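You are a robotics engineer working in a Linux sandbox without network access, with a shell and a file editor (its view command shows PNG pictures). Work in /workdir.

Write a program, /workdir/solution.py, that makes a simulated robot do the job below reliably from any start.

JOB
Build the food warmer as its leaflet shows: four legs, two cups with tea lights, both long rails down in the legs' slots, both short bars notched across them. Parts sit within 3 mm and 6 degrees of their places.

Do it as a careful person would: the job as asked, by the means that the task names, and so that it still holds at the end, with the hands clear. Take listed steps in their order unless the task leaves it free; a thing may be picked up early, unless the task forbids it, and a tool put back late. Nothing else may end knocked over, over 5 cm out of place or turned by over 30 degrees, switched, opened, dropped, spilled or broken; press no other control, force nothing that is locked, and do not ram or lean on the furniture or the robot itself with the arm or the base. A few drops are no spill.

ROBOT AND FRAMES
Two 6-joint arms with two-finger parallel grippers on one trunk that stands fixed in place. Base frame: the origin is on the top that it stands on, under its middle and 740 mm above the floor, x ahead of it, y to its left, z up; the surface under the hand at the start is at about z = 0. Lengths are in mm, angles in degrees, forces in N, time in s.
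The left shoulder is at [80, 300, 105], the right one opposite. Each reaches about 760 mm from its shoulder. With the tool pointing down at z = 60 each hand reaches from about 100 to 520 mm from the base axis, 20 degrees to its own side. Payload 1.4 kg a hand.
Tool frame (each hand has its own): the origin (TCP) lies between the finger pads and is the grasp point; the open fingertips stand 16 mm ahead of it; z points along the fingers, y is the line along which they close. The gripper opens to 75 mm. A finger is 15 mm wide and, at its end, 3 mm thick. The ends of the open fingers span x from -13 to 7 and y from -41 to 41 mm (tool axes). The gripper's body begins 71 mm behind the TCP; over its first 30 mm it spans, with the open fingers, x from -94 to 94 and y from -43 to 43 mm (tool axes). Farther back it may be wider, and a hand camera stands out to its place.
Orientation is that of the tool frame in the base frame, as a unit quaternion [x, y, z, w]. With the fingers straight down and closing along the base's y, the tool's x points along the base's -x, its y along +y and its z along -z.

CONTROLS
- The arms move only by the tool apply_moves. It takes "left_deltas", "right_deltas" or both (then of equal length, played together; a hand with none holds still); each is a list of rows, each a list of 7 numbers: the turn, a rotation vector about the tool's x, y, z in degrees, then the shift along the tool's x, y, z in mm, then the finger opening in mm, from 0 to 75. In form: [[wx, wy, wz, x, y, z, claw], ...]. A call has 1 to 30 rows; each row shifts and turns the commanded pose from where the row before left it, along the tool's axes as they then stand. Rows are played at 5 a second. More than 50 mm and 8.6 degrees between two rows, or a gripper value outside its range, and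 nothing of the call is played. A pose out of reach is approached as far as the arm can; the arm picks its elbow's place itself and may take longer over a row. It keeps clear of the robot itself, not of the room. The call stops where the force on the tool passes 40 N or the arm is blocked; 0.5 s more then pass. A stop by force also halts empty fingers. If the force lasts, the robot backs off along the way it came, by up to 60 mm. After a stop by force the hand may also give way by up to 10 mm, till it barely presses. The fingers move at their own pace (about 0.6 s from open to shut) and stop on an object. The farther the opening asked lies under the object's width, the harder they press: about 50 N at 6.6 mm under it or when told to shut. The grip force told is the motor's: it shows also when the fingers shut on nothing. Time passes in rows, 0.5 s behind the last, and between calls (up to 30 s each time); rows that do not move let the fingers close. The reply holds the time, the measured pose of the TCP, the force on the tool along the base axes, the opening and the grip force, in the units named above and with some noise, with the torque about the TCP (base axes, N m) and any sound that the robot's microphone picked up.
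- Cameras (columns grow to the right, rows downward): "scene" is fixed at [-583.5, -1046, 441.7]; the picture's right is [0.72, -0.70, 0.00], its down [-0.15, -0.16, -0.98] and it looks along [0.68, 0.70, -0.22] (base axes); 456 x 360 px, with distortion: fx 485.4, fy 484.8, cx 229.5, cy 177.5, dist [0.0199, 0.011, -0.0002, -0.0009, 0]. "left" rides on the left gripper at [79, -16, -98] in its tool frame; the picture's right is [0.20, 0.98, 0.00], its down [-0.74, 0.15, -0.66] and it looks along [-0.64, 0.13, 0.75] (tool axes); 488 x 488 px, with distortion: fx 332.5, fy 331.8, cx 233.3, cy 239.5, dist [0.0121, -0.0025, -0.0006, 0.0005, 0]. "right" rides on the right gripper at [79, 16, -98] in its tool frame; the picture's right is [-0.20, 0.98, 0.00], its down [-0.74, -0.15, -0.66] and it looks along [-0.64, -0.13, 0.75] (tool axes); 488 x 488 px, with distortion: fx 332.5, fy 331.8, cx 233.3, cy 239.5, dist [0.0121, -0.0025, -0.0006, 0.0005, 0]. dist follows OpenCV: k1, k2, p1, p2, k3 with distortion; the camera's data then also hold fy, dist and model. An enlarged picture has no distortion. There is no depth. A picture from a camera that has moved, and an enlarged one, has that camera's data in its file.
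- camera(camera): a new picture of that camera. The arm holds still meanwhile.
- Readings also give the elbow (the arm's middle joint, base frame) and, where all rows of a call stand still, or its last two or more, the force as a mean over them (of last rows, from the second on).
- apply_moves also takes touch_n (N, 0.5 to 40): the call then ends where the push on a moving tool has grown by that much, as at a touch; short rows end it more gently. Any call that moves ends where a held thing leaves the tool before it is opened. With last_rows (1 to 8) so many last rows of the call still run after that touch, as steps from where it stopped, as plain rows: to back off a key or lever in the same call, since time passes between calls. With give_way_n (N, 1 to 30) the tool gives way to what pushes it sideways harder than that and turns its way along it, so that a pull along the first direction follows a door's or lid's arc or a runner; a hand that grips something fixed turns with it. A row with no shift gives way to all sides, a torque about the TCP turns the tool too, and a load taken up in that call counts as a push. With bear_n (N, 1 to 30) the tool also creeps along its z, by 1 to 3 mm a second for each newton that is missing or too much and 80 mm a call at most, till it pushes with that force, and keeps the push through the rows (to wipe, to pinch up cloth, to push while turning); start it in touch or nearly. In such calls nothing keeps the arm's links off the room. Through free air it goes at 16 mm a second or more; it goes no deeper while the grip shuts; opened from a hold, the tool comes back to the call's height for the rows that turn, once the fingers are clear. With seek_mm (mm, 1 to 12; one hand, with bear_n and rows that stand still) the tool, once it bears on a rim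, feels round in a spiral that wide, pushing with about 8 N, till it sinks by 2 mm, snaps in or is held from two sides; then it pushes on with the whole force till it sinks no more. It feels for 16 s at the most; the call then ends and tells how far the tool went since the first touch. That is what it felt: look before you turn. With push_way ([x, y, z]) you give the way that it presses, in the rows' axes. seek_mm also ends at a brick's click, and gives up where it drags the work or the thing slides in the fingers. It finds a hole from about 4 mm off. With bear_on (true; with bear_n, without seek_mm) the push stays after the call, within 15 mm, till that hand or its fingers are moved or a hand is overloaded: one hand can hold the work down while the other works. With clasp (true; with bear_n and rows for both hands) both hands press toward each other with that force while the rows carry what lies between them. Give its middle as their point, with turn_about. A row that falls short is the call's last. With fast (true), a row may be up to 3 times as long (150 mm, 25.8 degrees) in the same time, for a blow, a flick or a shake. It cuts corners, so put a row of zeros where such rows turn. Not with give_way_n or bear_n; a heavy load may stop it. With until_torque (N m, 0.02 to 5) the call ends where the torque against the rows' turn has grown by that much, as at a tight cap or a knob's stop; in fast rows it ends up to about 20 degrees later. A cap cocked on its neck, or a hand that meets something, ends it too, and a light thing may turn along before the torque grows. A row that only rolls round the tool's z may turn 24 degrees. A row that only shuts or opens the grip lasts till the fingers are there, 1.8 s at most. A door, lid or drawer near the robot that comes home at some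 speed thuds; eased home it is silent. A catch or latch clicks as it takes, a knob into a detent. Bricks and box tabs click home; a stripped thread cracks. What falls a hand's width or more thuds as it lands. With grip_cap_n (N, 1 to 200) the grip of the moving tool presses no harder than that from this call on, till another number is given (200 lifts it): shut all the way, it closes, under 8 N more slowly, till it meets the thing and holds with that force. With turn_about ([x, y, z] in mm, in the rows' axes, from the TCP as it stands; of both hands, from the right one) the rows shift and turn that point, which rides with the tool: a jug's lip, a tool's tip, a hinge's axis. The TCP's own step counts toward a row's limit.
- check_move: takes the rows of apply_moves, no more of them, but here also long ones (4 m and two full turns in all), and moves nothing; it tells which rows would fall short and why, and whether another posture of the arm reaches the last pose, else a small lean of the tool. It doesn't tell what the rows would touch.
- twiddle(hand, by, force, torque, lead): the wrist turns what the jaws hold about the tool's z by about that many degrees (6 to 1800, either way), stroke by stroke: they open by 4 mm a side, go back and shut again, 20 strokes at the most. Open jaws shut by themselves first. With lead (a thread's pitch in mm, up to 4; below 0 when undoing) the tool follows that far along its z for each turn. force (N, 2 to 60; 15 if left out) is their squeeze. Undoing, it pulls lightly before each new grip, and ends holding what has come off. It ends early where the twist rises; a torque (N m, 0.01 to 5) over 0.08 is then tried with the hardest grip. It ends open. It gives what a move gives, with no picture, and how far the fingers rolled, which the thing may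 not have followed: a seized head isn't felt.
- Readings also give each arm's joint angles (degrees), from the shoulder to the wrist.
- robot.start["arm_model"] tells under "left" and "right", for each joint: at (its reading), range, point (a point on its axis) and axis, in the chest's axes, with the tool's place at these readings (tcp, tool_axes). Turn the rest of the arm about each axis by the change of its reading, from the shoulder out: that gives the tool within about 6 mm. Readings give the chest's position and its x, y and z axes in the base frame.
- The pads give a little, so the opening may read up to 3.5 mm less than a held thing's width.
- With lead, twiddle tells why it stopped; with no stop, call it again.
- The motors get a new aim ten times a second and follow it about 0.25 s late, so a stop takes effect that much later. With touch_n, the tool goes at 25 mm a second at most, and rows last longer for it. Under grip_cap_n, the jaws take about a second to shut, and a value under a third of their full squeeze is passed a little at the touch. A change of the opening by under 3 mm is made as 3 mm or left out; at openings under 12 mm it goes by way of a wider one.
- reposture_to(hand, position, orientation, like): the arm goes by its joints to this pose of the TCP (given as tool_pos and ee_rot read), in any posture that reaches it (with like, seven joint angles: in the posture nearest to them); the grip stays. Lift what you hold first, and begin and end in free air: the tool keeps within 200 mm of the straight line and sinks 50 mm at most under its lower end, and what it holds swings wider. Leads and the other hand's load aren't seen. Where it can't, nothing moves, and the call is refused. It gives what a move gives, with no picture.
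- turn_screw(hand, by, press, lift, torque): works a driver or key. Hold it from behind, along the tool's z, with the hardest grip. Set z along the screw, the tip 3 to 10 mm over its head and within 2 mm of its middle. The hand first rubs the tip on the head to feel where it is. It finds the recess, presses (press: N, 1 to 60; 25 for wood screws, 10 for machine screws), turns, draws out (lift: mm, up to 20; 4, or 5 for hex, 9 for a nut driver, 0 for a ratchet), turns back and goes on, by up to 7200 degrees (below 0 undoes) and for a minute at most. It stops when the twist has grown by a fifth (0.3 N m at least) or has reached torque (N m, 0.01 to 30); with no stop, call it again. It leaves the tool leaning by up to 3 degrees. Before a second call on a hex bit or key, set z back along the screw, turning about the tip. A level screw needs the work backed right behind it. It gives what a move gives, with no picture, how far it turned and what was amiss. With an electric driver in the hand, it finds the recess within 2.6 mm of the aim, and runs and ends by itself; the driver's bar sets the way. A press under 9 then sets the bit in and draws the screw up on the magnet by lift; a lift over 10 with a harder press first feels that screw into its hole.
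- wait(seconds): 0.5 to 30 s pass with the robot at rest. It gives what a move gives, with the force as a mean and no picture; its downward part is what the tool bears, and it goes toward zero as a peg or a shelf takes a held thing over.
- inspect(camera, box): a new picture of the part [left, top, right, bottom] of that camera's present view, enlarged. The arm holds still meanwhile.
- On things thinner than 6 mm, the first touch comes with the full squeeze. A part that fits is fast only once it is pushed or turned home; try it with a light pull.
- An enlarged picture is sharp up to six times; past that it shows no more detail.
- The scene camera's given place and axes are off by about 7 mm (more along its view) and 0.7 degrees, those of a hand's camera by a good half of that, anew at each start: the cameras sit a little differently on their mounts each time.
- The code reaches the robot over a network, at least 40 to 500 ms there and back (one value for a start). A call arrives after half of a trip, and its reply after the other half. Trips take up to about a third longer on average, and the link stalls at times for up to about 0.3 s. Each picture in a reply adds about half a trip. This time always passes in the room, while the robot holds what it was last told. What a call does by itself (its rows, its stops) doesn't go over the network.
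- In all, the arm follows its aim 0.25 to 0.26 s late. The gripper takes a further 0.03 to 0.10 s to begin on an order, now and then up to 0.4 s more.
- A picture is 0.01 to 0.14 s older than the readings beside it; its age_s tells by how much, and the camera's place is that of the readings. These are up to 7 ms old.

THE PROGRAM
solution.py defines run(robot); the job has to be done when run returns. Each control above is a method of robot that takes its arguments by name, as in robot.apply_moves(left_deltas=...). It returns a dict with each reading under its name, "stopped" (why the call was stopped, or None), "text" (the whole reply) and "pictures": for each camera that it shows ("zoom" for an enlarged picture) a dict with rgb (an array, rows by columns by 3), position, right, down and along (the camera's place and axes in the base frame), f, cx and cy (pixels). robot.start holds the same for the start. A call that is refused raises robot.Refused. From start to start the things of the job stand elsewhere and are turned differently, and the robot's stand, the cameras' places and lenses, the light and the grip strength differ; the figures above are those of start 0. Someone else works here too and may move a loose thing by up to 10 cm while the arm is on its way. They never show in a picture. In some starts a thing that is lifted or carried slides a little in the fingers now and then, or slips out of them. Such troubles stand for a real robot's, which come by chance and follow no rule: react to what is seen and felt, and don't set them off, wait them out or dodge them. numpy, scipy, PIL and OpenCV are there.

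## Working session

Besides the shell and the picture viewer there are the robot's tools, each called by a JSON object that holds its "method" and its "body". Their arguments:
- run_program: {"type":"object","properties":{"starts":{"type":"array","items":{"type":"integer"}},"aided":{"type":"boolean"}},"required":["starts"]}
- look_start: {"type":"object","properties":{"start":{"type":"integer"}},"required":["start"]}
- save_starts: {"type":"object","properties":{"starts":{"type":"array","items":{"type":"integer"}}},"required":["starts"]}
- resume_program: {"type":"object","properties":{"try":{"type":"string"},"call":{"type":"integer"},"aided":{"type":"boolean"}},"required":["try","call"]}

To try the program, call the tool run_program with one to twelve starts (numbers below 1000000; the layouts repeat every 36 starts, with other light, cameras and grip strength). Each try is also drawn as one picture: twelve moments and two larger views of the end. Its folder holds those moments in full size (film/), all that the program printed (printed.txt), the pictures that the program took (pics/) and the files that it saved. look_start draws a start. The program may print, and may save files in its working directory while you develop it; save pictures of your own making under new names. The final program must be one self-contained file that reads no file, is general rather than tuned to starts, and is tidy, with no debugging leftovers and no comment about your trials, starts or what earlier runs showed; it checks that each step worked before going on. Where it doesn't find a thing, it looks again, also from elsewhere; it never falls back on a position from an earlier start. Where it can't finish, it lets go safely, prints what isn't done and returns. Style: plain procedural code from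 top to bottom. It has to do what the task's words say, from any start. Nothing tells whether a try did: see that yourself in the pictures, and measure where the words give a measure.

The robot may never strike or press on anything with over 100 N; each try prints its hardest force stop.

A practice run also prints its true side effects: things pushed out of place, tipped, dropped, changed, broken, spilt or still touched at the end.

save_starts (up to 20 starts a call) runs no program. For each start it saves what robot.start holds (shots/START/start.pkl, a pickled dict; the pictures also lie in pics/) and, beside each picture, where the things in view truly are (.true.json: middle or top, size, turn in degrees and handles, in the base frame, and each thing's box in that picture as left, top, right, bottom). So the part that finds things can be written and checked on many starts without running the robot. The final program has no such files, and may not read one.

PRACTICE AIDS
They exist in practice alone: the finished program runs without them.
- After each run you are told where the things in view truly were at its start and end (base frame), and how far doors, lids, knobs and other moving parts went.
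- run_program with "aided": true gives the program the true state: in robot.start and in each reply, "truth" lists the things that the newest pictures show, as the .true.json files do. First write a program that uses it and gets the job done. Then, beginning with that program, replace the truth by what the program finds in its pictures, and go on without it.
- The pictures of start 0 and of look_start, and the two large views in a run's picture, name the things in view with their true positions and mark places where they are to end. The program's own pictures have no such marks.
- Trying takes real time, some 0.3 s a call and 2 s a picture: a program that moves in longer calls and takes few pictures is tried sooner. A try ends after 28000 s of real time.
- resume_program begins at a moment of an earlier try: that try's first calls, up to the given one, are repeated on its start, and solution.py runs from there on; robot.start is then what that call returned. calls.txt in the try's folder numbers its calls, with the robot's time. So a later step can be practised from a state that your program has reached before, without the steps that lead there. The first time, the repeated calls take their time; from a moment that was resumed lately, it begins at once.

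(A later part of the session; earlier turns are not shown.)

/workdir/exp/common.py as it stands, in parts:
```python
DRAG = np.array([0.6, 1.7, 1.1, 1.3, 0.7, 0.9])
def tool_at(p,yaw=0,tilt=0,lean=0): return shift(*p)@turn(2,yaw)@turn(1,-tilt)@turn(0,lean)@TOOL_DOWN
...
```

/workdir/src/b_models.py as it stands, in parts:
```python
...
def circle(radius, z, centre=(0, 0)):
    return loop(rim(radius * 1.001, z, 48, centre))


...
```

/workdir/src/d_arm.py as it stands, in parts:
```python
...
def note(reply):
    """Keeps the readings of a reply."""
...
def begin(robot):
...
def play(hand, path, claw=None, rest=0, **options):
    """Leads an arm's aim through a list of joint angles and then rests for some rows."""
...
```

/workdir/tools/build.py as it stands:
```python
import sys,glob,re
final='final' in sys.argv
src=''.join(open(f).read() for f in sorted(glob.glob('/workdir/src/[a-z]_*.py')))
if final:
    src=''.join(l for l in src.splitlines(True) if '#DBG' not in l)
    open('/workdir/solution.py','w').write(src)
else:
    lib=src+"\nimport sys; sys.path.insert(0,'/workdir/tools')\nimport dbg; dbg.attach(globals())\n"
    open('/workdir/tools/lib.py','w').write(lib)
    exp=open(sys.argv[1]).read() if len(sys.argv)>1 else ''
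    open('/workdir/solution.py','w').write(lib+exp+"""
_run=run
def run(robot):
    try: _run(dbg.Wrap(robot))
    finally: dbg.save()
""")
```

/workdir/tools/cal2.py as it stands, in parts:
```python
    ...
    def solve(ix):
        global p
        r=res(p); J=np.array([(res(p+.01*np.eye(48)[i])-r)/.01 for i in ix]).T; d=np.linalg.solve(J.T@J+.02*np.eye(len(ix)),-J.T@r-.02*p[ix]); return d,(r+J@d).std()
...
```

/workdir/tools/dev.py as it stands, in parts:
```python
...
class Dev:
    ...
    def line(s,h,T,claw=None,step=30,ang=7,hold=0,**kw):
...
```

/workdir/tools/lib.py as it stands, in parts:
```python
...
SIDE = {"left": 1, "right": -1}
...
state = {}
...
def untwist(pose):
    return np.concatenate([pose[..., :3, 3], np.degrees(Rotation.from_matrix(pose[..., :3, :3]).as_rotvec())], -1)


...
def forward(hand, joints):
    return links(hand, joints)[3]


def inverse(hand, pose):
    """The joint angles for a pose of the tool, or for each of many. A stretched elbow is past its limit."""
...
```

View /workdir/pics/m.png

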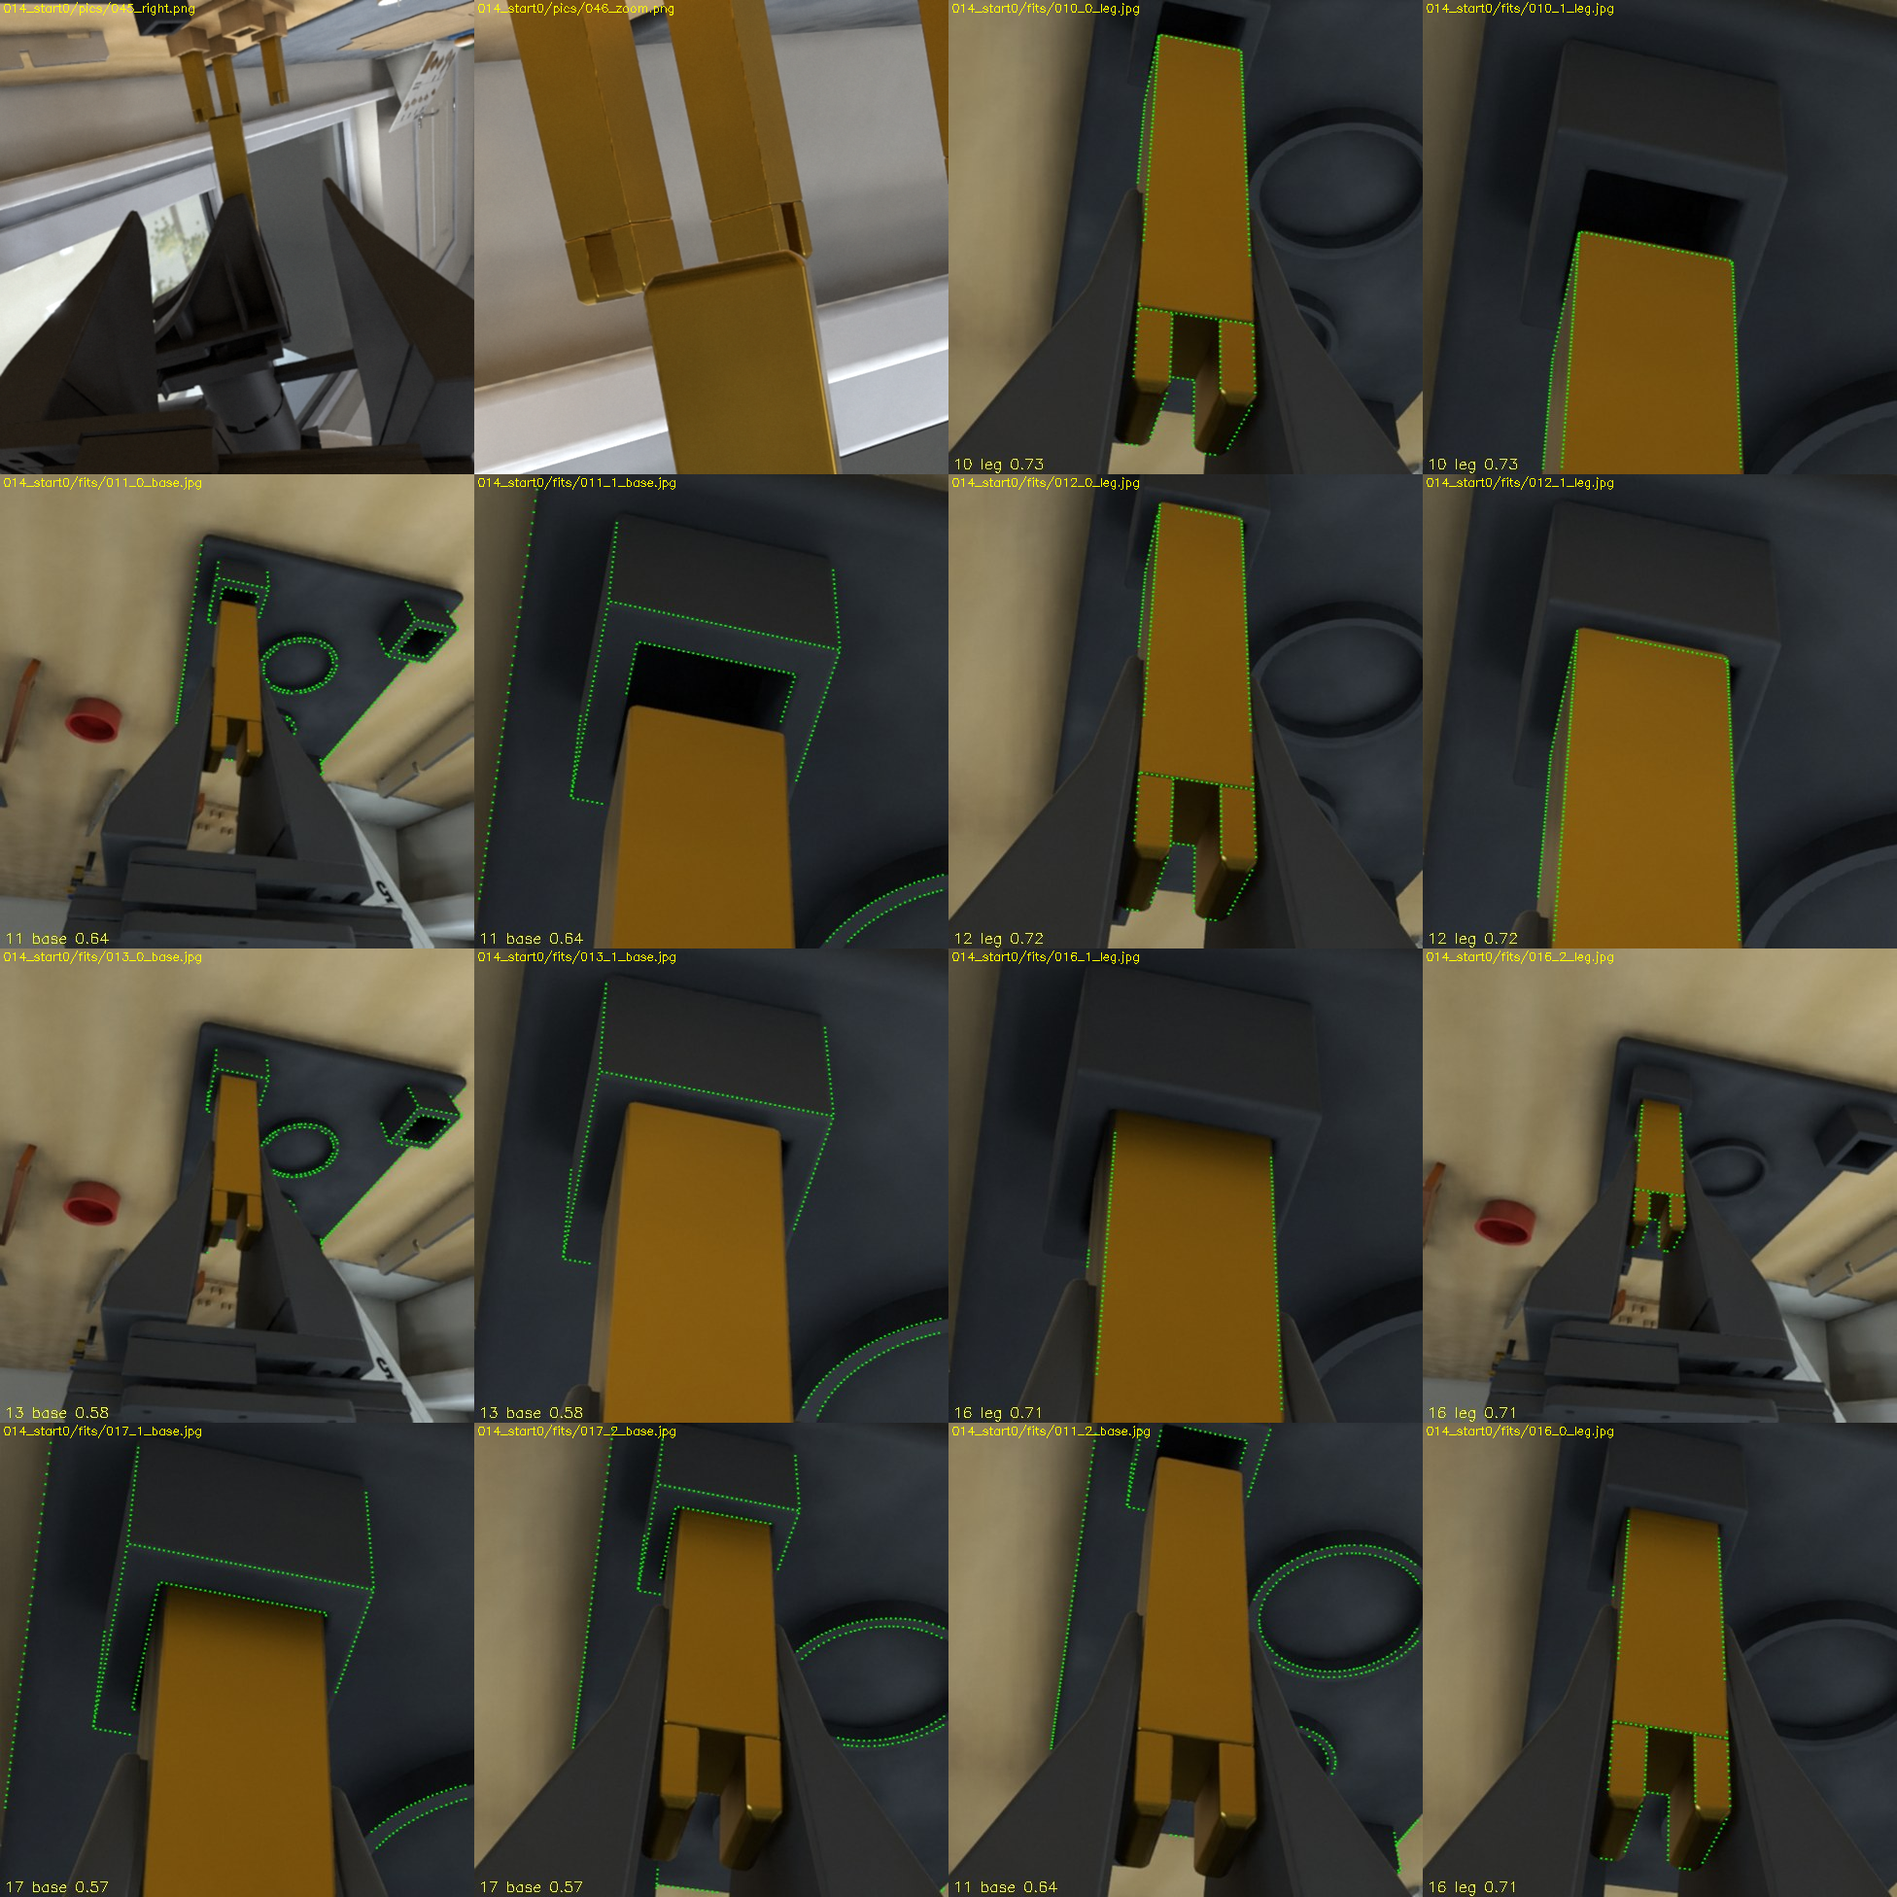

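```bash
cd /workdir; cat > exp/e3.py <<'E'
def run(robot):
    begin(robot); rng=np.random.default_rng(1)
    for h,T in (('left',tool_at((330,200,150),-20,12)),('right',tool_at((300,-250,240),10,35))):
        try: note(robot.reposture_to(hand=h,position=T[:3,3].tolist(),orientation=Rotation.from_matrix(T[:3,:3]).as_quat().tolist()))
        except robot.Refused: print('refused'); continue
        q0=state['aim'][h]=inverse(h,T); s=np.ones(6); n=np.zeros(6)
        for i in range(130):
            q=state['joints'][h]; lag=state['aim'][h]-q
            flip=(n>=rng.integers(2,6,6))|(s*(q-q0)>2); s=np.where(flip,-s,s); n[flip]=0
            step=rng.choice([0.05,0.1,0.15,0.25,0.4,0.7],6)*DRAG
            new=np.where(lag*s<0.3*DRAG,s*DRAG*rng.uniform(0.3,1.2,6),lag+s*step)
            play(h,[q+new]); n+=np.abs(state['joints'][h]-q)>0.08
E
cat exp/common.py exp/e3.py > exp/cur.py; python tools/build.py exp/cur.py
```

```text
(no output)
```

{"method": "run_program", "body": {"starts": [0,1,2], "aided": true}}

```text
start 0: the program ran to its end; ended at 227 s after 262 calls; force stops 0; side effects: none; picture: runs/015_start0/film.png
truly, at the start (base frame, mm): cast iron warmer base middle [347.0, 20.0, 18.0], turned -80.0 degrees; slotted brass leg middle [424.0, 292.0, 52.0], turned -104.0 degrees; slotted brass leg middle [486.0, 277.0, 52.0], turned -14.0 degrees; slotted brass leg middle [409.0, 230.0, 52.0], turned -14.0 degrees; slotted brass leg middle [471.0, 215.0, 52.0], turned -104.0 degrees; long steel rail middle [233.0, -299.0, 12.0], turned -96.0 degrees; short copper bar middle [139.0, -109.0, 12.0], turned -102.0 degrees; red candle cup middle [305.0, 284.0, 10.0], turned 53.0 degrees; tea light middle [156.0, 156.0, 12.0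], turned 61.0 degrees; long steel rail middle [520.0, 27.0, 12.0], turned -79.0 degrees; short copper bar middle [350.0, -273.0, 20.0], turned -91.0 degrees; red candle cup middle [207.0, -82.0, 10.0], turned 89.0 degrees; tea light middle [317.0, 365.0, 12.0], turned 96.0 degrees; bar rack middle [370.0, -273.0, 9.0], turned -91.0 degrees; leg rack middle [447.0, 254.0, 14.0], turned -104.0 degrees; warmer leaflet middle [583.0, -315.0, 133.0], turned -90.0 degrees
truly, at the end (base frame, mm): cast iron warmer base middle [347.0, 20.0, 18.0], turned -80.0 degrees; slotted brass leg middle [424.0, 292.0, 52.0], turned -104.0 degrees; slotted brass leg middle [486.0, 277.0, 52.0], turned -14.0 degrees; slotted brass leg middle [409.0, 230.0, 52.0], turned -14.0 degrees; slotted brass leg middle [471.0, 215.0, 52.0], turned -104.0 degrees; long steel rail middle [233.0, -299.0, 12.0], turned -96.0 degrees; short copper bar middle [139.0, -109.0, 12.0], turned -102.0 degrees; red candle cup middle [305.0, 284.0, 10.0], turned 53.0 degrees; tea light middle [156.0, 156.0, 12.0], turned 61.0 degrees; long steel rail middle [520.0, 27.0, 12.0], turned -79.0 degrees; short copper bar middle [350.0, -273.0, 20.0], turned -91.0 degrees; red candle cup middle [207.0, -82.0, 10.0], turned 89.0 degrees; tea light middle [317.0, 365.0, 12.0], turned 96.0 degrees; leg rack middle [447.0, 254.0, 14.0], turned -104.0 degrees; bar rack middle [370.0, -273.0, 9.0], turned -91.0 degrees; warmer leaflet middle [583.0, -315.0, 133.0], turned -90.0 degrees

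start 1: the program ran to its end; ended at 202 s after 262 calls; force stops 0; side effects: none; picture: runs/015_start1/film.png
truly, at the start (base frame, mm): cast iron warmer base middle [420.0, 4.0, 18.0], turned 178.0 degrees; slotted brass leg middle [489.0, 219.0, 52.0], turned -104.0 degrees; slotted brass leg middle [551.0, 203.0, 52.0], turned -14.0 degrees; slotted brass leg middle [474.0, 157.0, 52.0], turned -14.0 degrees; slotted brass leg middle [536.0, 141.0, 52.0], turned -104.0 degrees; long steel rail middle [175.0, -209.0, 12.0], turned 89.0 degrees; short copper bar middle [328.0, -196.0, 20.0], turned -89.0 degrees; red candle cup middle [350.0, 148.0, 10.0], turned 147.0 degrees; tea light middle [411.0, 343.0, 12.0], turned -10.0 degrees; long steel rail middle [377.0, -286.0, 17.0], turned -96.0 degrees; short copper bar middle [229.0, -60.0, 12.0], turned 103.0 degrees; red candle cup middle [150.0, -49.0, 10.0], turned -70.0 degrees; tea light middle [310.0, 270.0, 12.0], turned 6.0 degrees; bar rack middle [388.0, -195.0, 9.0], turned -89.0 degrees; warmer leaflet middle [583.0, -315.0, 133.0], turned -90.0 degrees; leg rack middle [513.0, 180.0, 14.0], turned -104.0 degrees
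truly, at the end (base frame, mm): cast iron warmer base middle [420.0, 4.0, 18.0], turned 178.0 degrees; slotted brass leg middle [489.0, 219.0, 52.0], turned -104.0 degrees; slotted brass leg middle [551.0, 203.0, 52.0], turned -14.0 degrees; slotted brass leg middle [474.0, 157.0, 52.0], turned -14.0 degrees; slotted brass leg middle [536.0, 141.0, 52.0], turned -104.0 degrees; long steel rail middle [175.0, -209.0, 12.0], turned 89.0 degrees; short copper bar middle [328.0, -196.0, 20.0], turned -89.0 degrees; red candle cup middle [350.0, 148.0, 10.0], turned 147.0 degrees; tea light middle [411.0, 343.0, 12.0], turned -10.0 degrees; long steel rail middle [377.0, -286.0, 17.0], turned -96.0 degrees; short copper bar middle [229.0, -60.0, 12.0], turned 103.0 degrees; red candle cup middle [150.0, -49.0, 10.0], turned -70.0 degrees; tea light middle [310.0, 270.0, 12.0], turned 6.0 degrees; leg rack middle [513.0, 180.0, 14.0], turned -104.0 degrees; bar rack middle [388.0, -195.0, 9.0], turned -89.0 degrees; white nozzle middle [311.0, -486.0, 28.0], turned -90.0 degrees

start 2: the program ran to its end; ended at 228 s after 262 calls; force stops 0; side effects: none; picture: runs/015_start2/film.png
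truly, at the start (base frame, mm): cast iron warmer base middle [226.0, 141.0, 18.0], turned 5.0 degrees; slotted brass leg middle [366.0, 347.0, 52.0], turned -77.0 degrees; slotted brass leg middle [428.0, 361.0, 52.0], turned 13.0 degrees; slotted brass leg middle [380.0, 285.0, 52.0], turned 13.0 degrees; slotted brass leg middle [442.0, 299.0, 52.0], turned -77.0 degrees; long steel rail middle [193.0, 8.0, 12.0], turned -7.0 degrees; short copper bar middle [200.0, -153.0, 20.0], turned -101.0 degrees; red candle cup middle [218.0, 365.0, 10.0], turned 154.0 degrees; tea light middle [147.0, 415.0, 12.0], turned -94.0 degrees; long steel rail middle [451.0, 129.0, 12.0], turned 132.0 degrees; short copper bar middle [394.0, -54.0, 12.0], turned 81.0 degrees; red candle cup middle [508.0, 441.0, 10.0], turned 57.0 degrees; tea light middle [309.0, 463.0, 12.0], turned -82.0 degrees; leg rack middle [404.0, 323.0, 14.0], turned -77.0 degrees; white nozzle middle [311.0, -386.0, 28.0], turned -90.0 degrees; square post middle [435.0, -445.0, 104.0], turned -90.0 degrees
truly, at the end (base frame, mm): cast iron warmer base middle [226.0, 141.0, 18.0], turned 5.0 degrees; slotted brass leg middle [366.0, 347.0, 52.0], turned -77.0 degrees; slotted brass leg middle [428.0, 361.0, 52.0], turned 13.0 degrees; slotted brass leg middle [380.0, 285.0, 52.0], turned 13.0 degrees; slotted brass leg middle [442.0, 299.0, 52.0], turned -77.0 degrees; long steel rail middle [193.0, 8.0, 12.0], turned -7.0 degrees; short copper bar middle [200.0, -153.0, 20.0], turned -101.0 degrees; red candle cup middle [218.0, 365.0, 10.0], turned 154.0 degrees; tea light middle [147.0, 415.0, 12.0], turned -94.0 degrees; long steel rail middle [451.0, 129.0, 12.0], turned 132.0 degrees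; short copper bar middle [394.0, -54.0, 12.0], turned 81.0 degrees; red candle cup middle [508.0, 441.0, 10.0], turned 57.0 degrees; tea light middle [309.0, 463.0, 12.0], turned -82.0 degrees; leg rack middle [404.0, 323.0, 14.0], turned -77.0 degrees; white nozzle middle [311.0, -386.0, 28.0], turned -90.0 degrees; bar rack middle [258.0, -165.0, 9.0], turned -101.0 degrees
```

```bash
cd /workdir; cat > tools/fric.py <<'E'
import pickle,numpy as np,cv2,glob,sys
rows=[]
for f in sorted(glob.glob(sys.argv[1]+'*/log.pkl')):
    L=pickle.load(open(f,'rb'))
    for h in ('left','right'):
        A=np.array([e['aim'][h] for e in L]); Q=np.array([e['q'][h] for e in L]); mv=np.where(np.abs(np.diff(A,axis=0)).max(1)>0)[0][1:]
        ims=[]
        for j in range(6):
            im=np.full((300,320,3),255,np.uint8); X=lambda x:int(160+x*50); Y=lambda y:int(150-y*100)
            for k in range(-3,4): cv2.line(im,(X(k),0),(X(k),300),(200,200,200)); cv2.line(im,(0,Y(k/2)),(320,Y(k/2)),(200,200,200))
            for i in mv:
                moved=abs(Q[i,j]-Q[i-1,j])>0.06
                cv2.circle(im,(X(A[i+1,j]-Q[i,j]),Y(Q[i+1,j]-Q[i,j])),2,(0,0,255) if moved else (200,0,0),-1)
            cv2.putText(im,'%s %s j%d'%(f.split('/')[-2],h,j+1),(3,12),0,.4,(0,0,0)); ims.append(im)
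        rows.append(np.hstack(ims))
cv2.imwrite('pics/m.png',np.vstack(rows))
E
python tools/fric.py runs/015
```

```text
(no output)
```

View /workdir/pics/m.png

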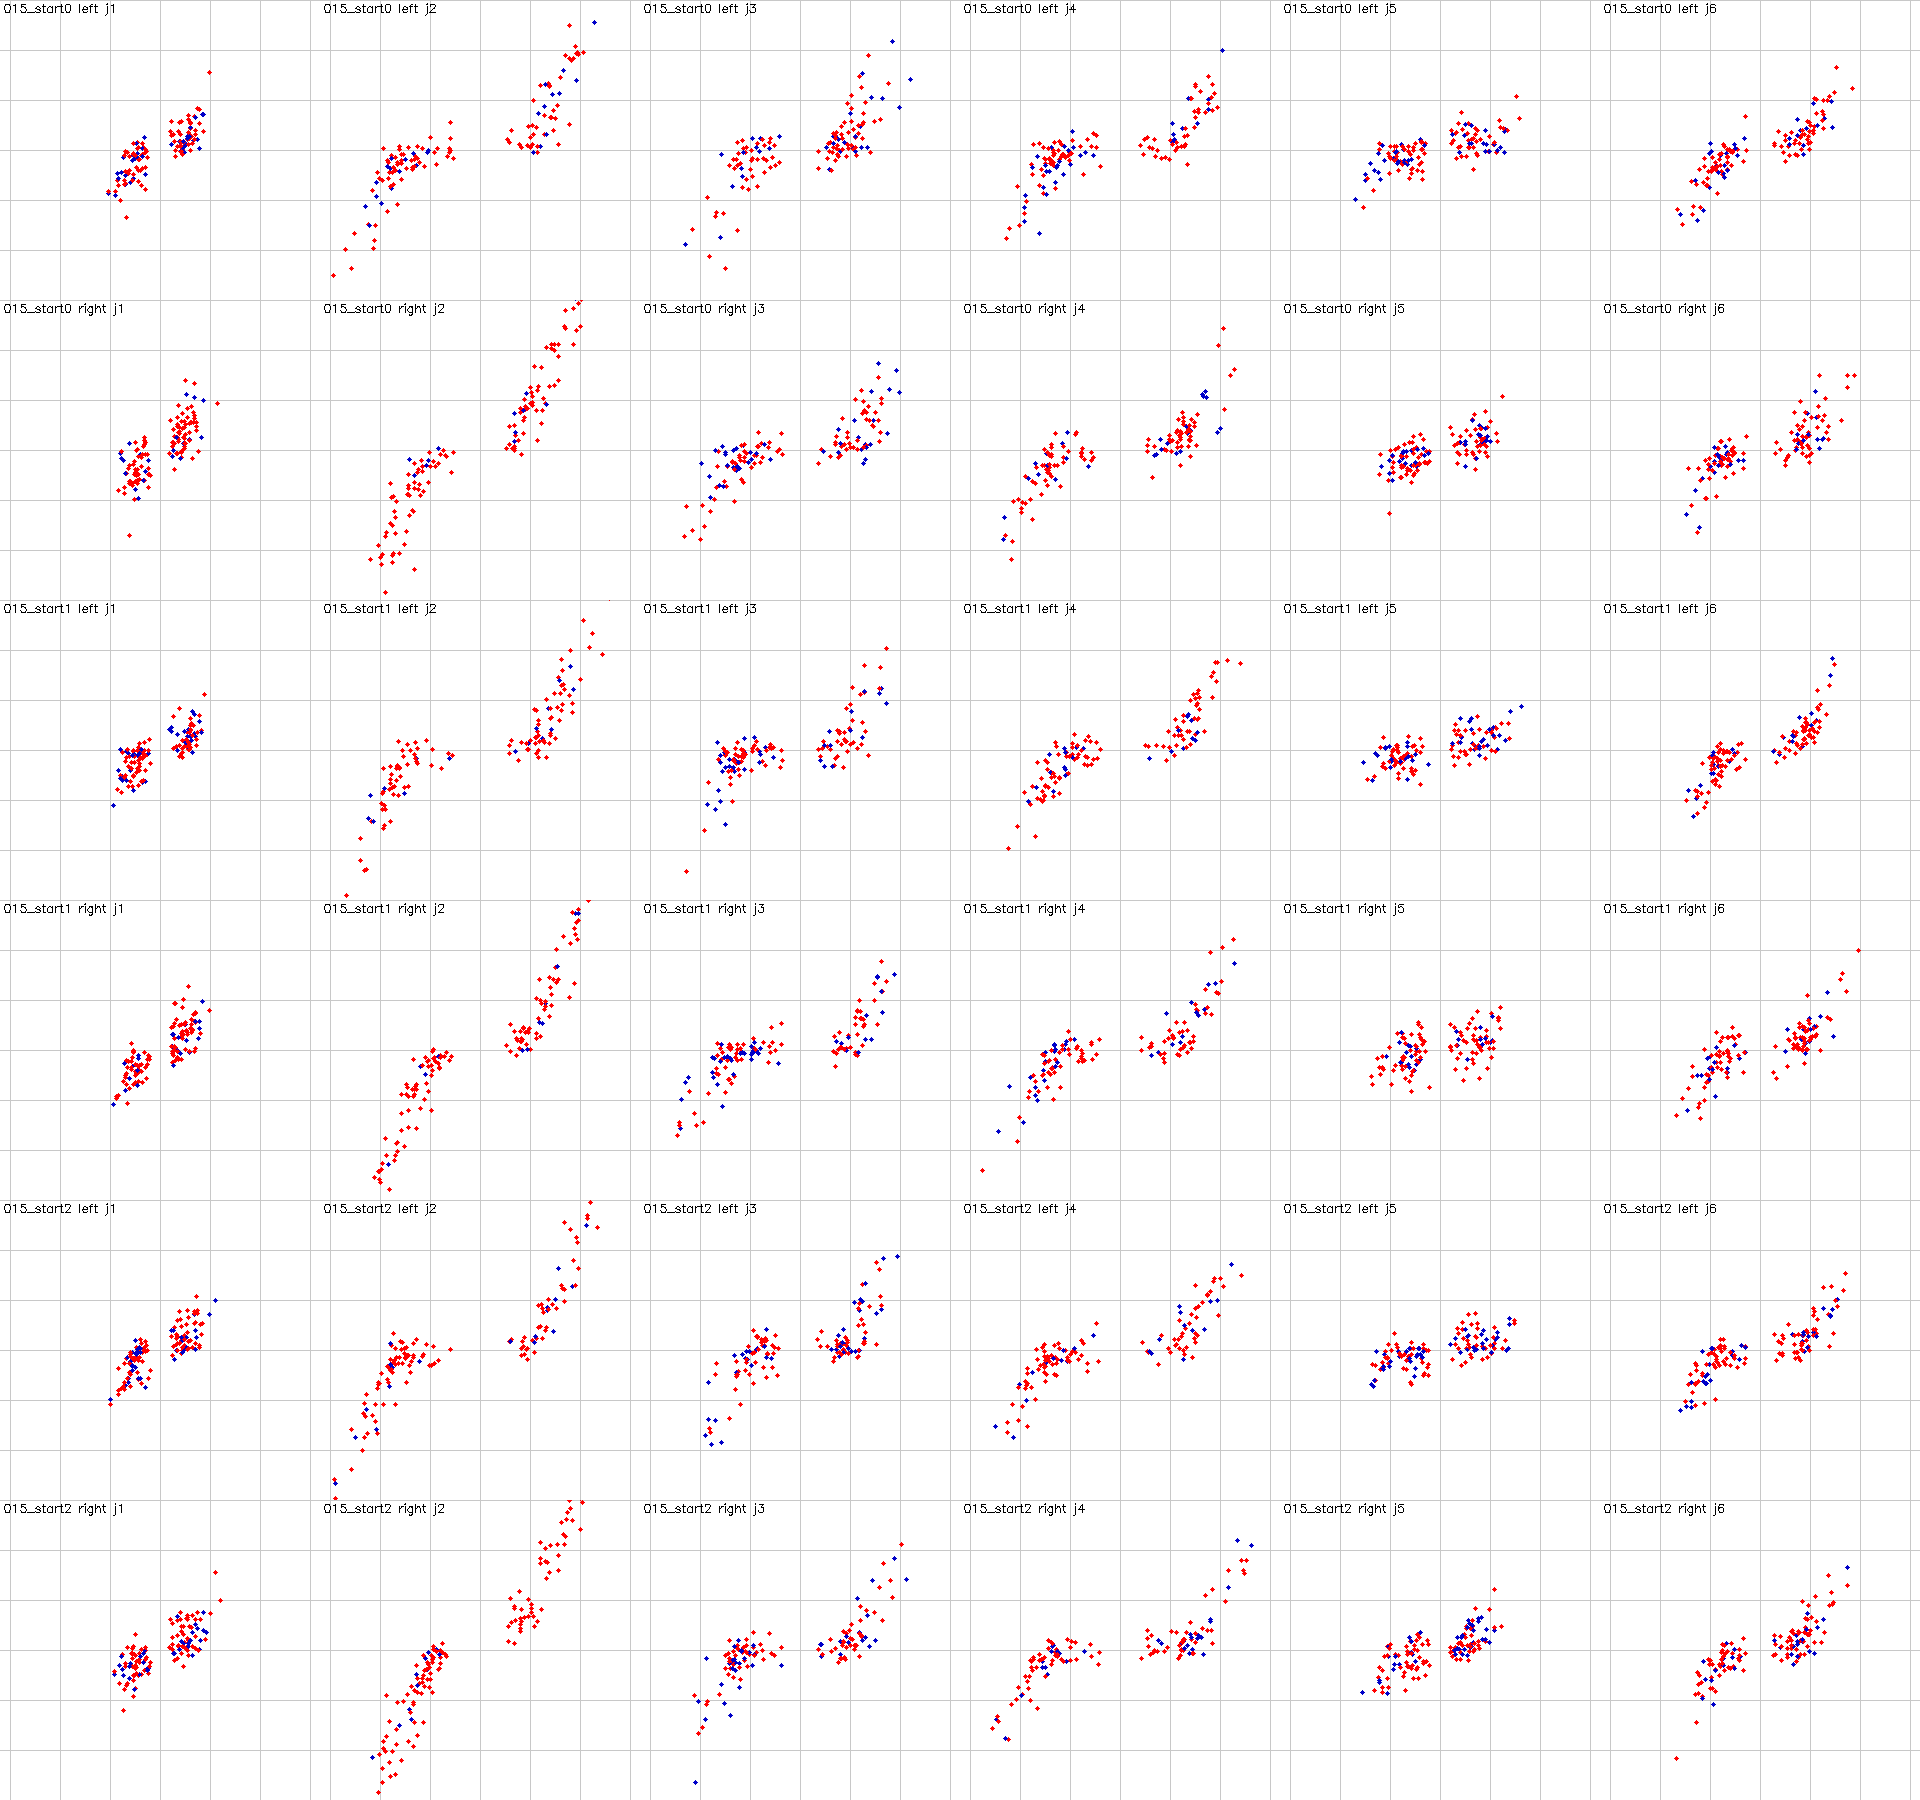

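```bash
cd /workdir; cat > /tmp/t.py <<'E'
import sys,pickle; sys.path.insert(0,'/workdir/tools')
from lib import *
for s in (0,1,2):
  L=pickle.load(open('runs/015_start%d/log.pkl'%s,'rb'))
  for h,sl in (('right',slice(2,128)),('left',slice(140,260)),('left',slice(2,128))):
    Q=np.array([e['q'][h] for e in L[sl]]); J=np.array([e['r'][h+' joint angles'] if h+' joint angles' in e['r'] else e['r'][h+'_joint angles'] for e in L[sl]]); sg=SIDE[h]
    J=np.c_[-sg*J[:,0],J[:,1],J[:,3]-90,J[:,4],sg*(J[:,5]-90),-sg*J[:,6]]
    P=np.array([e['r'][h+'_tool_pos'] for e in L[sl]]); F=forward(h,J)[:,:3,3]
    print(s,h,'ik diff sd',np.diff(Q,axis=0).std(0)/1.41,'J',np.diff(J,axis=0).std(0)/1.41,'pos',np.diff(P,axis=0).std(0)/1.41,'Q-J',(Q-J).mean(0),(Q-J).std(0),'F-P',(F-P).mean(0),(F-P).std(0))
E
python /tmp/t.py
```

```text
0 right ik diff sd [0.   0.   0.01 0.   0.   0.  ] J [0.01 0.   0.   0.   0.   0.  ] pos [0.01 0.03 0.01] Q-J [-0.03 -0.11  0.08 -0.12  0.04 -0.01] [0.04 0.01 0.02 0.01 0.   0.01] F-P [-0.17  0.1  -0.27] [0.05 0.26 0.02]
0 left ik diff sd [0.01 0.02 0.02 0.02 0.01 0.02] J [0.   0.02 0.02 0.01 0.01 0.01] pos [0.03 0.03 0.03] Q-J [-0.01  0.   -0.02  0.02  0.   -0.02] [0.03 0.04 0.04 0.06 0.07 0.06] F-P [ 0.05  0.02 -0.05] [0.2  0.1  0.19]
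0 left ik diff sd [0.16 0.38 0.25 0.23 0.11 0.2 ] J [0.15 0.38 0.23 0.22 0.1  0.2 ] pos [1.43 0.86 1.84] Q-J [ 0.    0.01 -0.02  0.01 -0.01  0.  ] [0.05 0.06 0.07 0.07 0.06 0.06] F-P [-0.02  0.01 -0.03] [0.2 0.2 0.2]
1 right ik diff sd [0.   0.   0.   0.   0.   0.01] J [0.02 0.   0.   0.   0.01 0.  ] pos [0.   0.03 0.01] Q-J [-0.04 -0.05  0.08 -0.09  0.   -0.02] [0.03 0.   0.01 0.01 0.05 0.04] F-P [-0.05  0.22  0.07] [0.01 0.26 0.03]
1 left ik diff sd [0.01 0.03 0.03 0.03 0.01 0.01] J [0.01 0.01 0.02 0.01 0.01 0.01] pos [0.04 0.04 0.04] Q-J [-0.02  0.01 -0.02  0.02  0.02 -0.  ] [0.04 0.05 0.06 0.06 0.05 0.05] F-P [ 0.02  0.01 -0.04] [0.2  0.18 0.22]
1 left ik diff sd [0.13 0.4  0.2  0.25 0.11 0.2 ] J [0.13 0.4  0.19 0.25 0.1  0.2 ] pos [1.22 0.94 2.04] Q-J [-0.   -0.   -0.    0.01 -0.   -0.  ] [0.04 0.06 0.06 0.06 0.06 0.05] F-P [ 0.03  0.   -0.01] [0.21 0.18 0.22]
2 right ik diff sd [0.01 0.01 0.01 0.01 0.   0.02] J [0.02 0.   0.   0.   0.   0.  ] pos [0.01 0.03 0.01] Q-J [-0.07  0.15 -0.16  0.13  0.04 -0.04] [0.02 0.05 0.06 0.06 0.   0.04] F-P [-0.13  0.36  0.13] [0.02 0.15 0.05]
2 left ik diff sd [0.01 0.02 0.02 0.02 0.01 0.02] J [0.01 0.01 0.01 0.01 0.01 0.01] pos [0.04 0.04 0.05] Q-J [ 0.03  0.01 -0.06  0.04 -0.02  0.  ] [0.04 0.05 0.07 0.05 0.05 0.06] F-P [-0.13 -0.04 -0.21] [0.16 0.26 0.25]
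2 left ik diff sd [0.15 0.39 0.23 0.23 0.11 0.18] J [0.15 0.39 0.22 0.23 0.08 0.18] pos [1.14 0.77 2.14] Q-J [ 0.   -0.   -0.01  0.01  0.    0.  ] [0.04 0.06 0.07 0.06 0.06 0.06] F-P [-0.01 -0.02 -0.05] [0.2  0.17 0.21]
```

```bash
cd /workdir; cat > tools/fric2.py <<'E'
import sys,pickle,glob; sys.path.insert(0,'/workdir/tools')
from lib import *
def best(h,e):
    J=np.array(e['r'][h+'_joint angles']); sg=SIDE[h]; J=np.array([-sg*J[0],J[1],J[3]-90,J[4],sg*(J[5]-90),-sg*J[6]]); q=e['q'][h]
    S=untwist(inv(forward(h,q))@forward(h,q+.01*np.eye(6)))/.01
    return q+np.linalg.solve(S@S.T+np.eye(6),J-q)
from scipy.optimize import least_squares
for f in sorted(glob.glob('runs/015*/log.pkl')):
    L=pickle.load(open(f,'rb'))
    for h in SIDE:
        A=np.array([e['aim'][h] for e in L]); Q=np.array([best(h,e) for e in L]); mv=np.where(np.abs(np.diff(A,axis=0)).max(1)>0)[0][2:]
        lag=A[mv+1]-Q[mv]; dq=Q[mv+1]-Q[mv]; dA=A[mv+1]-A[mv]; prev=Q[mv]-Q[mv-1]; l0=A[mv]-Q[mv]
        print(f,h)
        for j in range(6):
            def m(p): return p[2]*(np.logaddexp(0,(lag[:,j]-p[0])/.1)-np.logaddexp(0,(p[1]-lag[:,j])/.1))*.1+p[3]*lag[:,j]
            s=least_squares(lambda p:np.r_[m(p)-dq[:,j],.1*(p[2]-1)],[.7,-.7,1,0]); r=dq[:,j]-m(s.x)
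            X=np.c_[dA,prev[:,j],np.ones(len(r))]; c=np.linalg.lstsq(X,r,rcond=None)[0]
            X2=np.c_[np.delete(dq,j,1),dA[:,j],np.ones(len(r))]; c2=np.linalg.lstsq(X2,r,rcond=None)[0]
            print('  j%d'%(j+1),s.x,'res %.3f'%r.std(),'coupl',c,'%.3f'%(r-X@c).std(),'dq',c2,'%.3f'%(r-X2@c2).std())
        if 'start0' in f and h=='left':
            for i in range(20,50): print(lag[i],dq[i])
E
python tools/fric2.py
```

```text
runs/015_start0/log.pkl left
  j1 [ 0.72 -0.7   0.98  0.21] res 0.119 coupl [ 0.09 -0.01  0.   -0.01  0.   -0.02 -0.13 -0.  ] 0.103 dq [-0.02  0.01  0.04 -0.11  0.    0.12 -0.  ] 0.106
  j2 [ 1.12 -1.68  1.05  0.06] res 0.172 coupl [-0.   -0.01 -0.02 -0.01  0.01  0.01  0.02  0.01] 0.169 dq [ 0.01 -0.13  0.02  0.    0.1  -0.01  0.01] 0.165
  j3 [ 0.84 -0.91  0.58  0.05] res 0.188 coupl [ 0.01 -0.    0.01 -0.01  0.01  0.04 -0.   -0.  ] 0.185 dq [-0.04 -0.06 -0.11  0.11 -0.05  0.01 -0.  ] 0.180
  j4 [ 1.13 -1.32  0.74  0.03] res 0.128 coupl [ 0.02 -0.   -0.04  0.01  0.   -0.    0.05  0.  ] 0.123 dq [ 0.03  0.02 -0.1  -0.07 -0.02 -0.    0.  ] 0.122
  j5 [ 1.37 -1.32  1.03  0.09] res 0.091 coupl [ 0.01  0.01  0.    0.01  0.07  0.02 -0.14  0.01] 0.068 dq [-0.07  0.01  0.03  0.01 -0.03  0.08  0.01] 0.072
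  j6 [ 0.86 -0.82  0.64  0.09] res 0.114 coupl [ 0.   -0.    0.01  0.    0.02 -0.01  0.1   0.  ] 0.108 dq [ 0.08  0.01  0.05 -0.01  0.02 -0.02  0.  ] 0.110
[-0.28 -2.01 -1.38 -1.86  1.36 -0.86] [-0.12 -0.41 -0.16 -0.51  0.27 -0.14]
[-0.51 -1.69  0.37 -1.54  1.58  1.01] [-0.03 -0.22  0.01 -0.45  0.32  0.18]
[-0.72 -1.55  0.53 -1.15  1.34  1.47] [-0.1  -0.04  0.02 -0.05  0.23  0.6 ]
[-0.86 -1.77  0.67 -1.29 -0.51 -0.72] [-0.42 -0.34  0.08 -0.32 -0.2   0.03]
[-0.68 -2.62  0.76  0.49 -0.37 -0.97] [-0.04 -1.24 -0.04  0.05 -0.06 -0.01]
[-0.67  1.4   0.96  0.51 -0.35 -1.  ] [-0.26  0.62  0.2   0.09  0.06 -0.39]
[ 0.31  1.46  1.21 -0.97 -0.45 -0.83] [ 0.13  0.35  0.6  -0.08  0.02 -0.12]
[ 0.6  -1.25 -0.7  -1.22 -0.75 -0.8 ] [ 0.19 -0.05  0.01 -0.06 -0.09 -0.02]
[ 0.47 -1.88 -0.77  1.09  0.46 -1.01] [ 0.08 -0.63  0.01  0.05  0.22 -0.1 ]
[ 0.42  1.77 -1.55  1.11  0.31 -1.54] [ 0.04  0.31 -0.1   0.05 -0.03 -0.63]
[ 0.44  1.89 -2.22  1.19  0.51  0.56] [ 0.01  0.83 -0.78  0.04  0.03 -0.05]
[-0.52  1.23  0.94  2.06 -0.41  1.24] [-0.3   0.11  0.13  0.58 -0.11  0.44]
[-0.65  1.29  1.25  1.8  -0.41  0.84] [-0.65  0.12  0.77  0.37  0.01  0.17]
[-0.33  1.85  0.59 -0.6  -0.53 -0.63] [-0.    0.89  0.09  0.01 -0.12 -0.05]
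[ 0.25 -1.11  0.94 -1.52  0.54 -0.67] [ 0.08 -0.12  0.41 -0.31  0.2  -0.18]
[ 0.59 -2.19 -0.43 -2.12  0.62 -0.57] [ 0.23 -0.47 -0.08 -0.44  0.03 -0.04]
[ 0.6  -1.8  -0.63 -2.2   0.65 -0.67] [ 0.01 -0.16  0.   -0.71  0.03 -0.19]
[ 0.68 -1.82 -0.79 -1.81  0.73 -0.83] [ 0.27 -0.1  -0.04 -0.29 -0.11 -0.05]
[ 0.47 -1.8  -1.03  1.01 -0.47 -1.14] [-0.   -0.24 -0.34  0.04 -0.08 -0.65]
[ 0.5   1.59  0.7   1.88 -0.89 -0.54] [-0.02  0.46 -0.07  0.56 -0.05 -0.12]
[ 0.76  1.81  1.04  1.52 -1.01  0.7 ] [ 0.13  1.27 -0.01  0.4  -0.    0.1 ]
[ 0.69  0.79  1.21  1.31 -1.08  1.23] [ 0.17  0.02  0.28  0.   -0.05  0.24]
[-0.34  1.2   0.99  1.82 -1.07  1.04] [-0.17  0.34  0.07  0.37 -0.08  0.34]
[-0.61  1.55  1.35  1.97 -1.48  0.92] [-0.19  0.46  0.45  0.63 -0.27  0.11]
[-0.66 -0.61  1.07 -0.46 -1.49 -0.98] [-0.04 -0.02  0.01  0.03 -0.53 -0.14]
[-0.77 -1.01  1.33 -0.68 -0.99 -0.92] [-0.21 -0.01  0.03 -0.04 -0.   -0.16]
[-0.65 -1.25 -0.98 -0.97 -1.16 -0.9 ] [-0.27 -0.05  0.01 -0.04 -0.21 -0.22]
[ 0.65 -1.45 -1.76 -1.12  0.38 -0.77] [ 0.19 -0.13 -0.44 -0.08  0.25 -0.3 ]
[ 0.55  0.59 -2.09 -1.17  0.63 -0.52] [ 0.11  0.05 -0.63 -0.13  0.11 -0.05]
[ 0.47 -1.21  1.07 -1.36  0.59 -0.51] [ 0.02 -0.06  0.13 -0.32 -0.03  0.07]
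runs/015_start0/log.pkl right
  j1 [ 0.46 -2.27  0.09  0.38] res 0.165 coupl [ 0.12  0.    0.03 -0.01  0.06 -0.02  0.05 -0.01] 0.151 dq [ 0.01  0.08  0.08 -0.2   0.14  0.1  -0.02] 0.147
  j2 [ 0.66 -0.99  0.96  0.08] res 0.206 coupl [-0.01  0.01  0.01  0.   -0.04  0.01  0.04  0.  ] 0.203 dq [-0.05  0.07  0.11 -0.01 -0.04  0.    0.  ] 0.202
  j3 [ 1.12 -1.32  0.65  0.06] res 0.153 coupl [ 0.    0.    0.01  0.    0.02 -0.02  0.1   0.01] 0.149 dq [ 0.   -0.02 -0.05 -0.11 -0.08  0.01  0.01] 0.150
  j4 [ 1.19 -1.32  0.74  0.03] res 0.140 coupl [ 0.01  0.   -0.01  0.01  0.02  0.    0.1   0.  ] 0.136 dq [ 0.07  0.    0.01  0.04  0.02 -0.   -0.  ] 0.139
  j5 [ 0.93 -0.74  0.21  0.11] res 0.093 coupl [-0.01  0.   -0.01  0.    0.03  0.01 -0.05 -0.  ] 0.089 dq [-0.09  0.01 -0.03 -0.   -0.07  0.03 -0.  ] 0.083
  j6 [ 1.03 -0.84  0.64  0.1 ] res 0.139 coupl [-0.   -0.01  0.02 -0.01  0.02  0.01  0.14  0.01] 0.132 dq [ 0.11 -0.01  0.02  0.03 -0.13  0.    0.01] 0.133
runs/015_start1/log.pkl left
  j1 [ 0.85 -0.83  1.63  0.22] res 0.116 coupl [ 0.13 -0.01 -0.   -0.    0.02  0.   -0.29 -0.01] 0.082 dq [-0.01 -0.01  0.    0.02  0.02  0.13 -0.01] 0.098
  j2 [ 1.23 -1.51  1.04  0.05] res 0.160 coupl [-0.01 -0.01  0.01 -0.02 -0.03  0.01  0.06  0.  ] 0.152 dq [ 0.07 -0.09  0.03 -0.15  0.04 -0.01  0.  ] 0.155
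  j3 [ 0.82 -1.25  0.74  0.03] res 0.159 coupl [ 0.    0.03 -0.    0.02  0.01  0.03  0.01 -0.  ] 0.149 dq [ 0.01  0.02  0.01  0.13  0.07 -0.   -0.  ] 0.156
  j4 [ 1.07 -1.09  0.71  0.03] res 0.123 coupl [-0.   -0.   -0.01 -0.01  0.02 -0.    0.04 -0.  ] 0.120 dq [ 0.06  0.04 -0.11  0.11 -0.06 -0.01 -0.  ] 0.116
  j5 [ 1.32 -1.5   0.9   0.1 ] res 0.093 coupl [ 0.   -0.    0.01 -0.    0.08 -0.   -0.23  0.01] 0.064 dq [-0.03 -0.01 -0.02 -0.02 -0.06  0.09  0.01] 0.069
  j6 [ 0.95 -0.95  1.03  0.12] res 0.101 coupl [ 0.01 -0.01  0.01 -0.    0.01 -0.    0.03 -0.  ] 0.098 dq [ 0.07 -0.02  0.04 -0.04 -0.   -0.01 -0.  ] 0.097
runs/015_start1/log.pkl right
  j1 [ 0.95 -0.72  0.97  0.33] res 0.122 coupl [ 0.07  0.03  0.02 -0.01  0.01  0.   -0.14 -0.01] 0.107 dq [ 0.05  0.03 -0.02 -0.15  0.08  0.08 -0.01] 0.107
  j2 [ 1.02 -1.03  1.08  0.11] res 0.160 coupl [-0.01 -0.01 -0.01 -0.01  0.03 -0.04  0.02 -0.  ] 0.154 dq [-0.02  0.02  0.05  0.06  0.01 -0.01 -0.  ] 0.158
  j3 [ 0.86 -1.4   0.66  0.02] res 0.139 coupl [-0.01 -0.   -0.    0.01 -0.01  0.01  0.04  0.  ] 0.136 dq [-0.01 -0.01 -0.04 -0.12  0.12 -0.01  0.  ] 0.134
  j4 [ 1.19 -1.32  0.81  0.02] res 0.117 coupl [ 0.01  0.01 -0.01 -0.   -0.   -0.02  0.05  0.  ] 0.114 dq [ 0.02  0.01 -0.   -0.04 -0.05 -0.01  0.  ] 0.115
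  j5 [ 1.2  -1.35  1.8   0.08] res 0.103 coupl [ 0.05 -0.03 -0.03 -0.01  0.06 -0.   -0.06  0.  ] 0.068 dq [ 0.02 -0.05 -0.07 -0.   -0.05  0.06  0.  ] 0.080
  j6 [ 0.89 -0.83  0.65  0.06] res 0.111 coupl [ 0.01  0.01  0.01 -0.01  0.03  0.   -0.02  0.01] 0.107 dq [ 0.15  0.01  0.04  0.01 -0.07  0.01  0.01] 0.103
runs/015_start2/log.pkl left
  j1 [ 0.79 -0.64  0.83  0.22] res 0.119 coupl [ 0.13 -0.    0.    0.01  0.01  0.   -0.17  0.01] 0.095 dq [ 0.   -0.01  0.03 -0.11  0.1   0.14  0.01] 0.097
  j2 [ 1.04 -1.66  1.07  0.02] res 0.139 coupl [-0.04 -0.01 -0.01 -0.01  0.    0.01 -0.02 -0.  ] 0.134 dq [-0.09 -0.06  0.06 -0.    0.05  0.    0.  ] 0.133
  j3 [ 0.97 -1.03  0.84  0.02] res 0.148 coupl [ 0.05  0.03  0.01  0.03 -0.02  0.02  0.02  0.  ] 0.131 dq [ 0.1   0.04  0.05  0.02 -0.08  0.01  0.  ] 0.143
  j4 [ 1.21 -1.43  0.72  0.04] res 0.117 coupl [-0.02 -0.02  0.   -0.    0.02 -0.01  0.09 -0.  ] 0.105 dq [-0.04 -0.02 -0.09 -0.02  0.07 -0.01 -0.  ] 0.110
  j5 [ 1.45 -1.32  1.28  0.08] res 0.089 coupl [-0.01  0.   -0.   -0.    0.08 -0.01 -0.18 -0.  ] 0.062 dq [-0.08  0.   -0.01 -0.04 -0.05  0.09 -0.  ] 0.063
  j6 [ 0.91 -0.88  0.64  0.06] res 0.104 coupl [ 0.01  0.01  0.    0.01 -0.    0.01  0.05 -0.  ] 0.101 dq [ 0.09  0.   -0.04 -0.01 -0.07  0.01 -0.  ] 0.101
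runs/015_start2/log.pkl right
  j1 [ 0.98 -0.97  1.38  0.27] res 0.130 coupl [ 0.08 -0.    0.   -0.01  0.02 -0.05 -0.13 -0.02] 0.114 dq [-0.   -0.02  0.01 -0.05 -0.02  0.08 -0.02] 0.124
  j2 [ 0.51 -0.84  0.98  0.02] res 0.175 coupl [-0.01 -0.   -0.03 -0.01 -0.01 -0.    0.04  0.  ] 0.171 dq [-0.01 -0.12  0.06 -0.07  0.09 -0.01  0.  ] 0.168
  j3 [ 1.03 -1.25  0.81  0.02] res 0.138 coupl [ 0.03 -0.    0.01  0.01 -0.01  0.01 -0.03  0.  ] 0.136 dq [ 0.04 -0.03 -0.03 -0.01 -0.15  0.01  0.  ] 0.130
  j4 [ 1.49 -1.54  0.8   0.03] res 0.105 coupl [-0.03 -0.   -0.01  0.   -0.02  0.01  0.01  0.  ] 0.103 dq [-0.03  0.02 -0.04 -0.03  0.02  0.    0.  ] 0.103
  j5 [ 0.84 -1.09  0.41  0.14] res 0.095 coupl [ 0.03 -0.   -0.01  0.01  0.05  0.02 -0.15  0.  ] 0.084 dq [-0.06 -0.    0.03  0.01 -0.04  0.06  0.  ] 0.088
  j6 [ 1.04 -0.86  0.82  0.11] res 0.115 coupl [-0.02 -0.   -0.01 -0.01  0.03  0.    0.04  0.  ] 0.111 dq [ 0.06  0.   -0.06 -0.04  0.05 -0.    0.  ] 0.111
```

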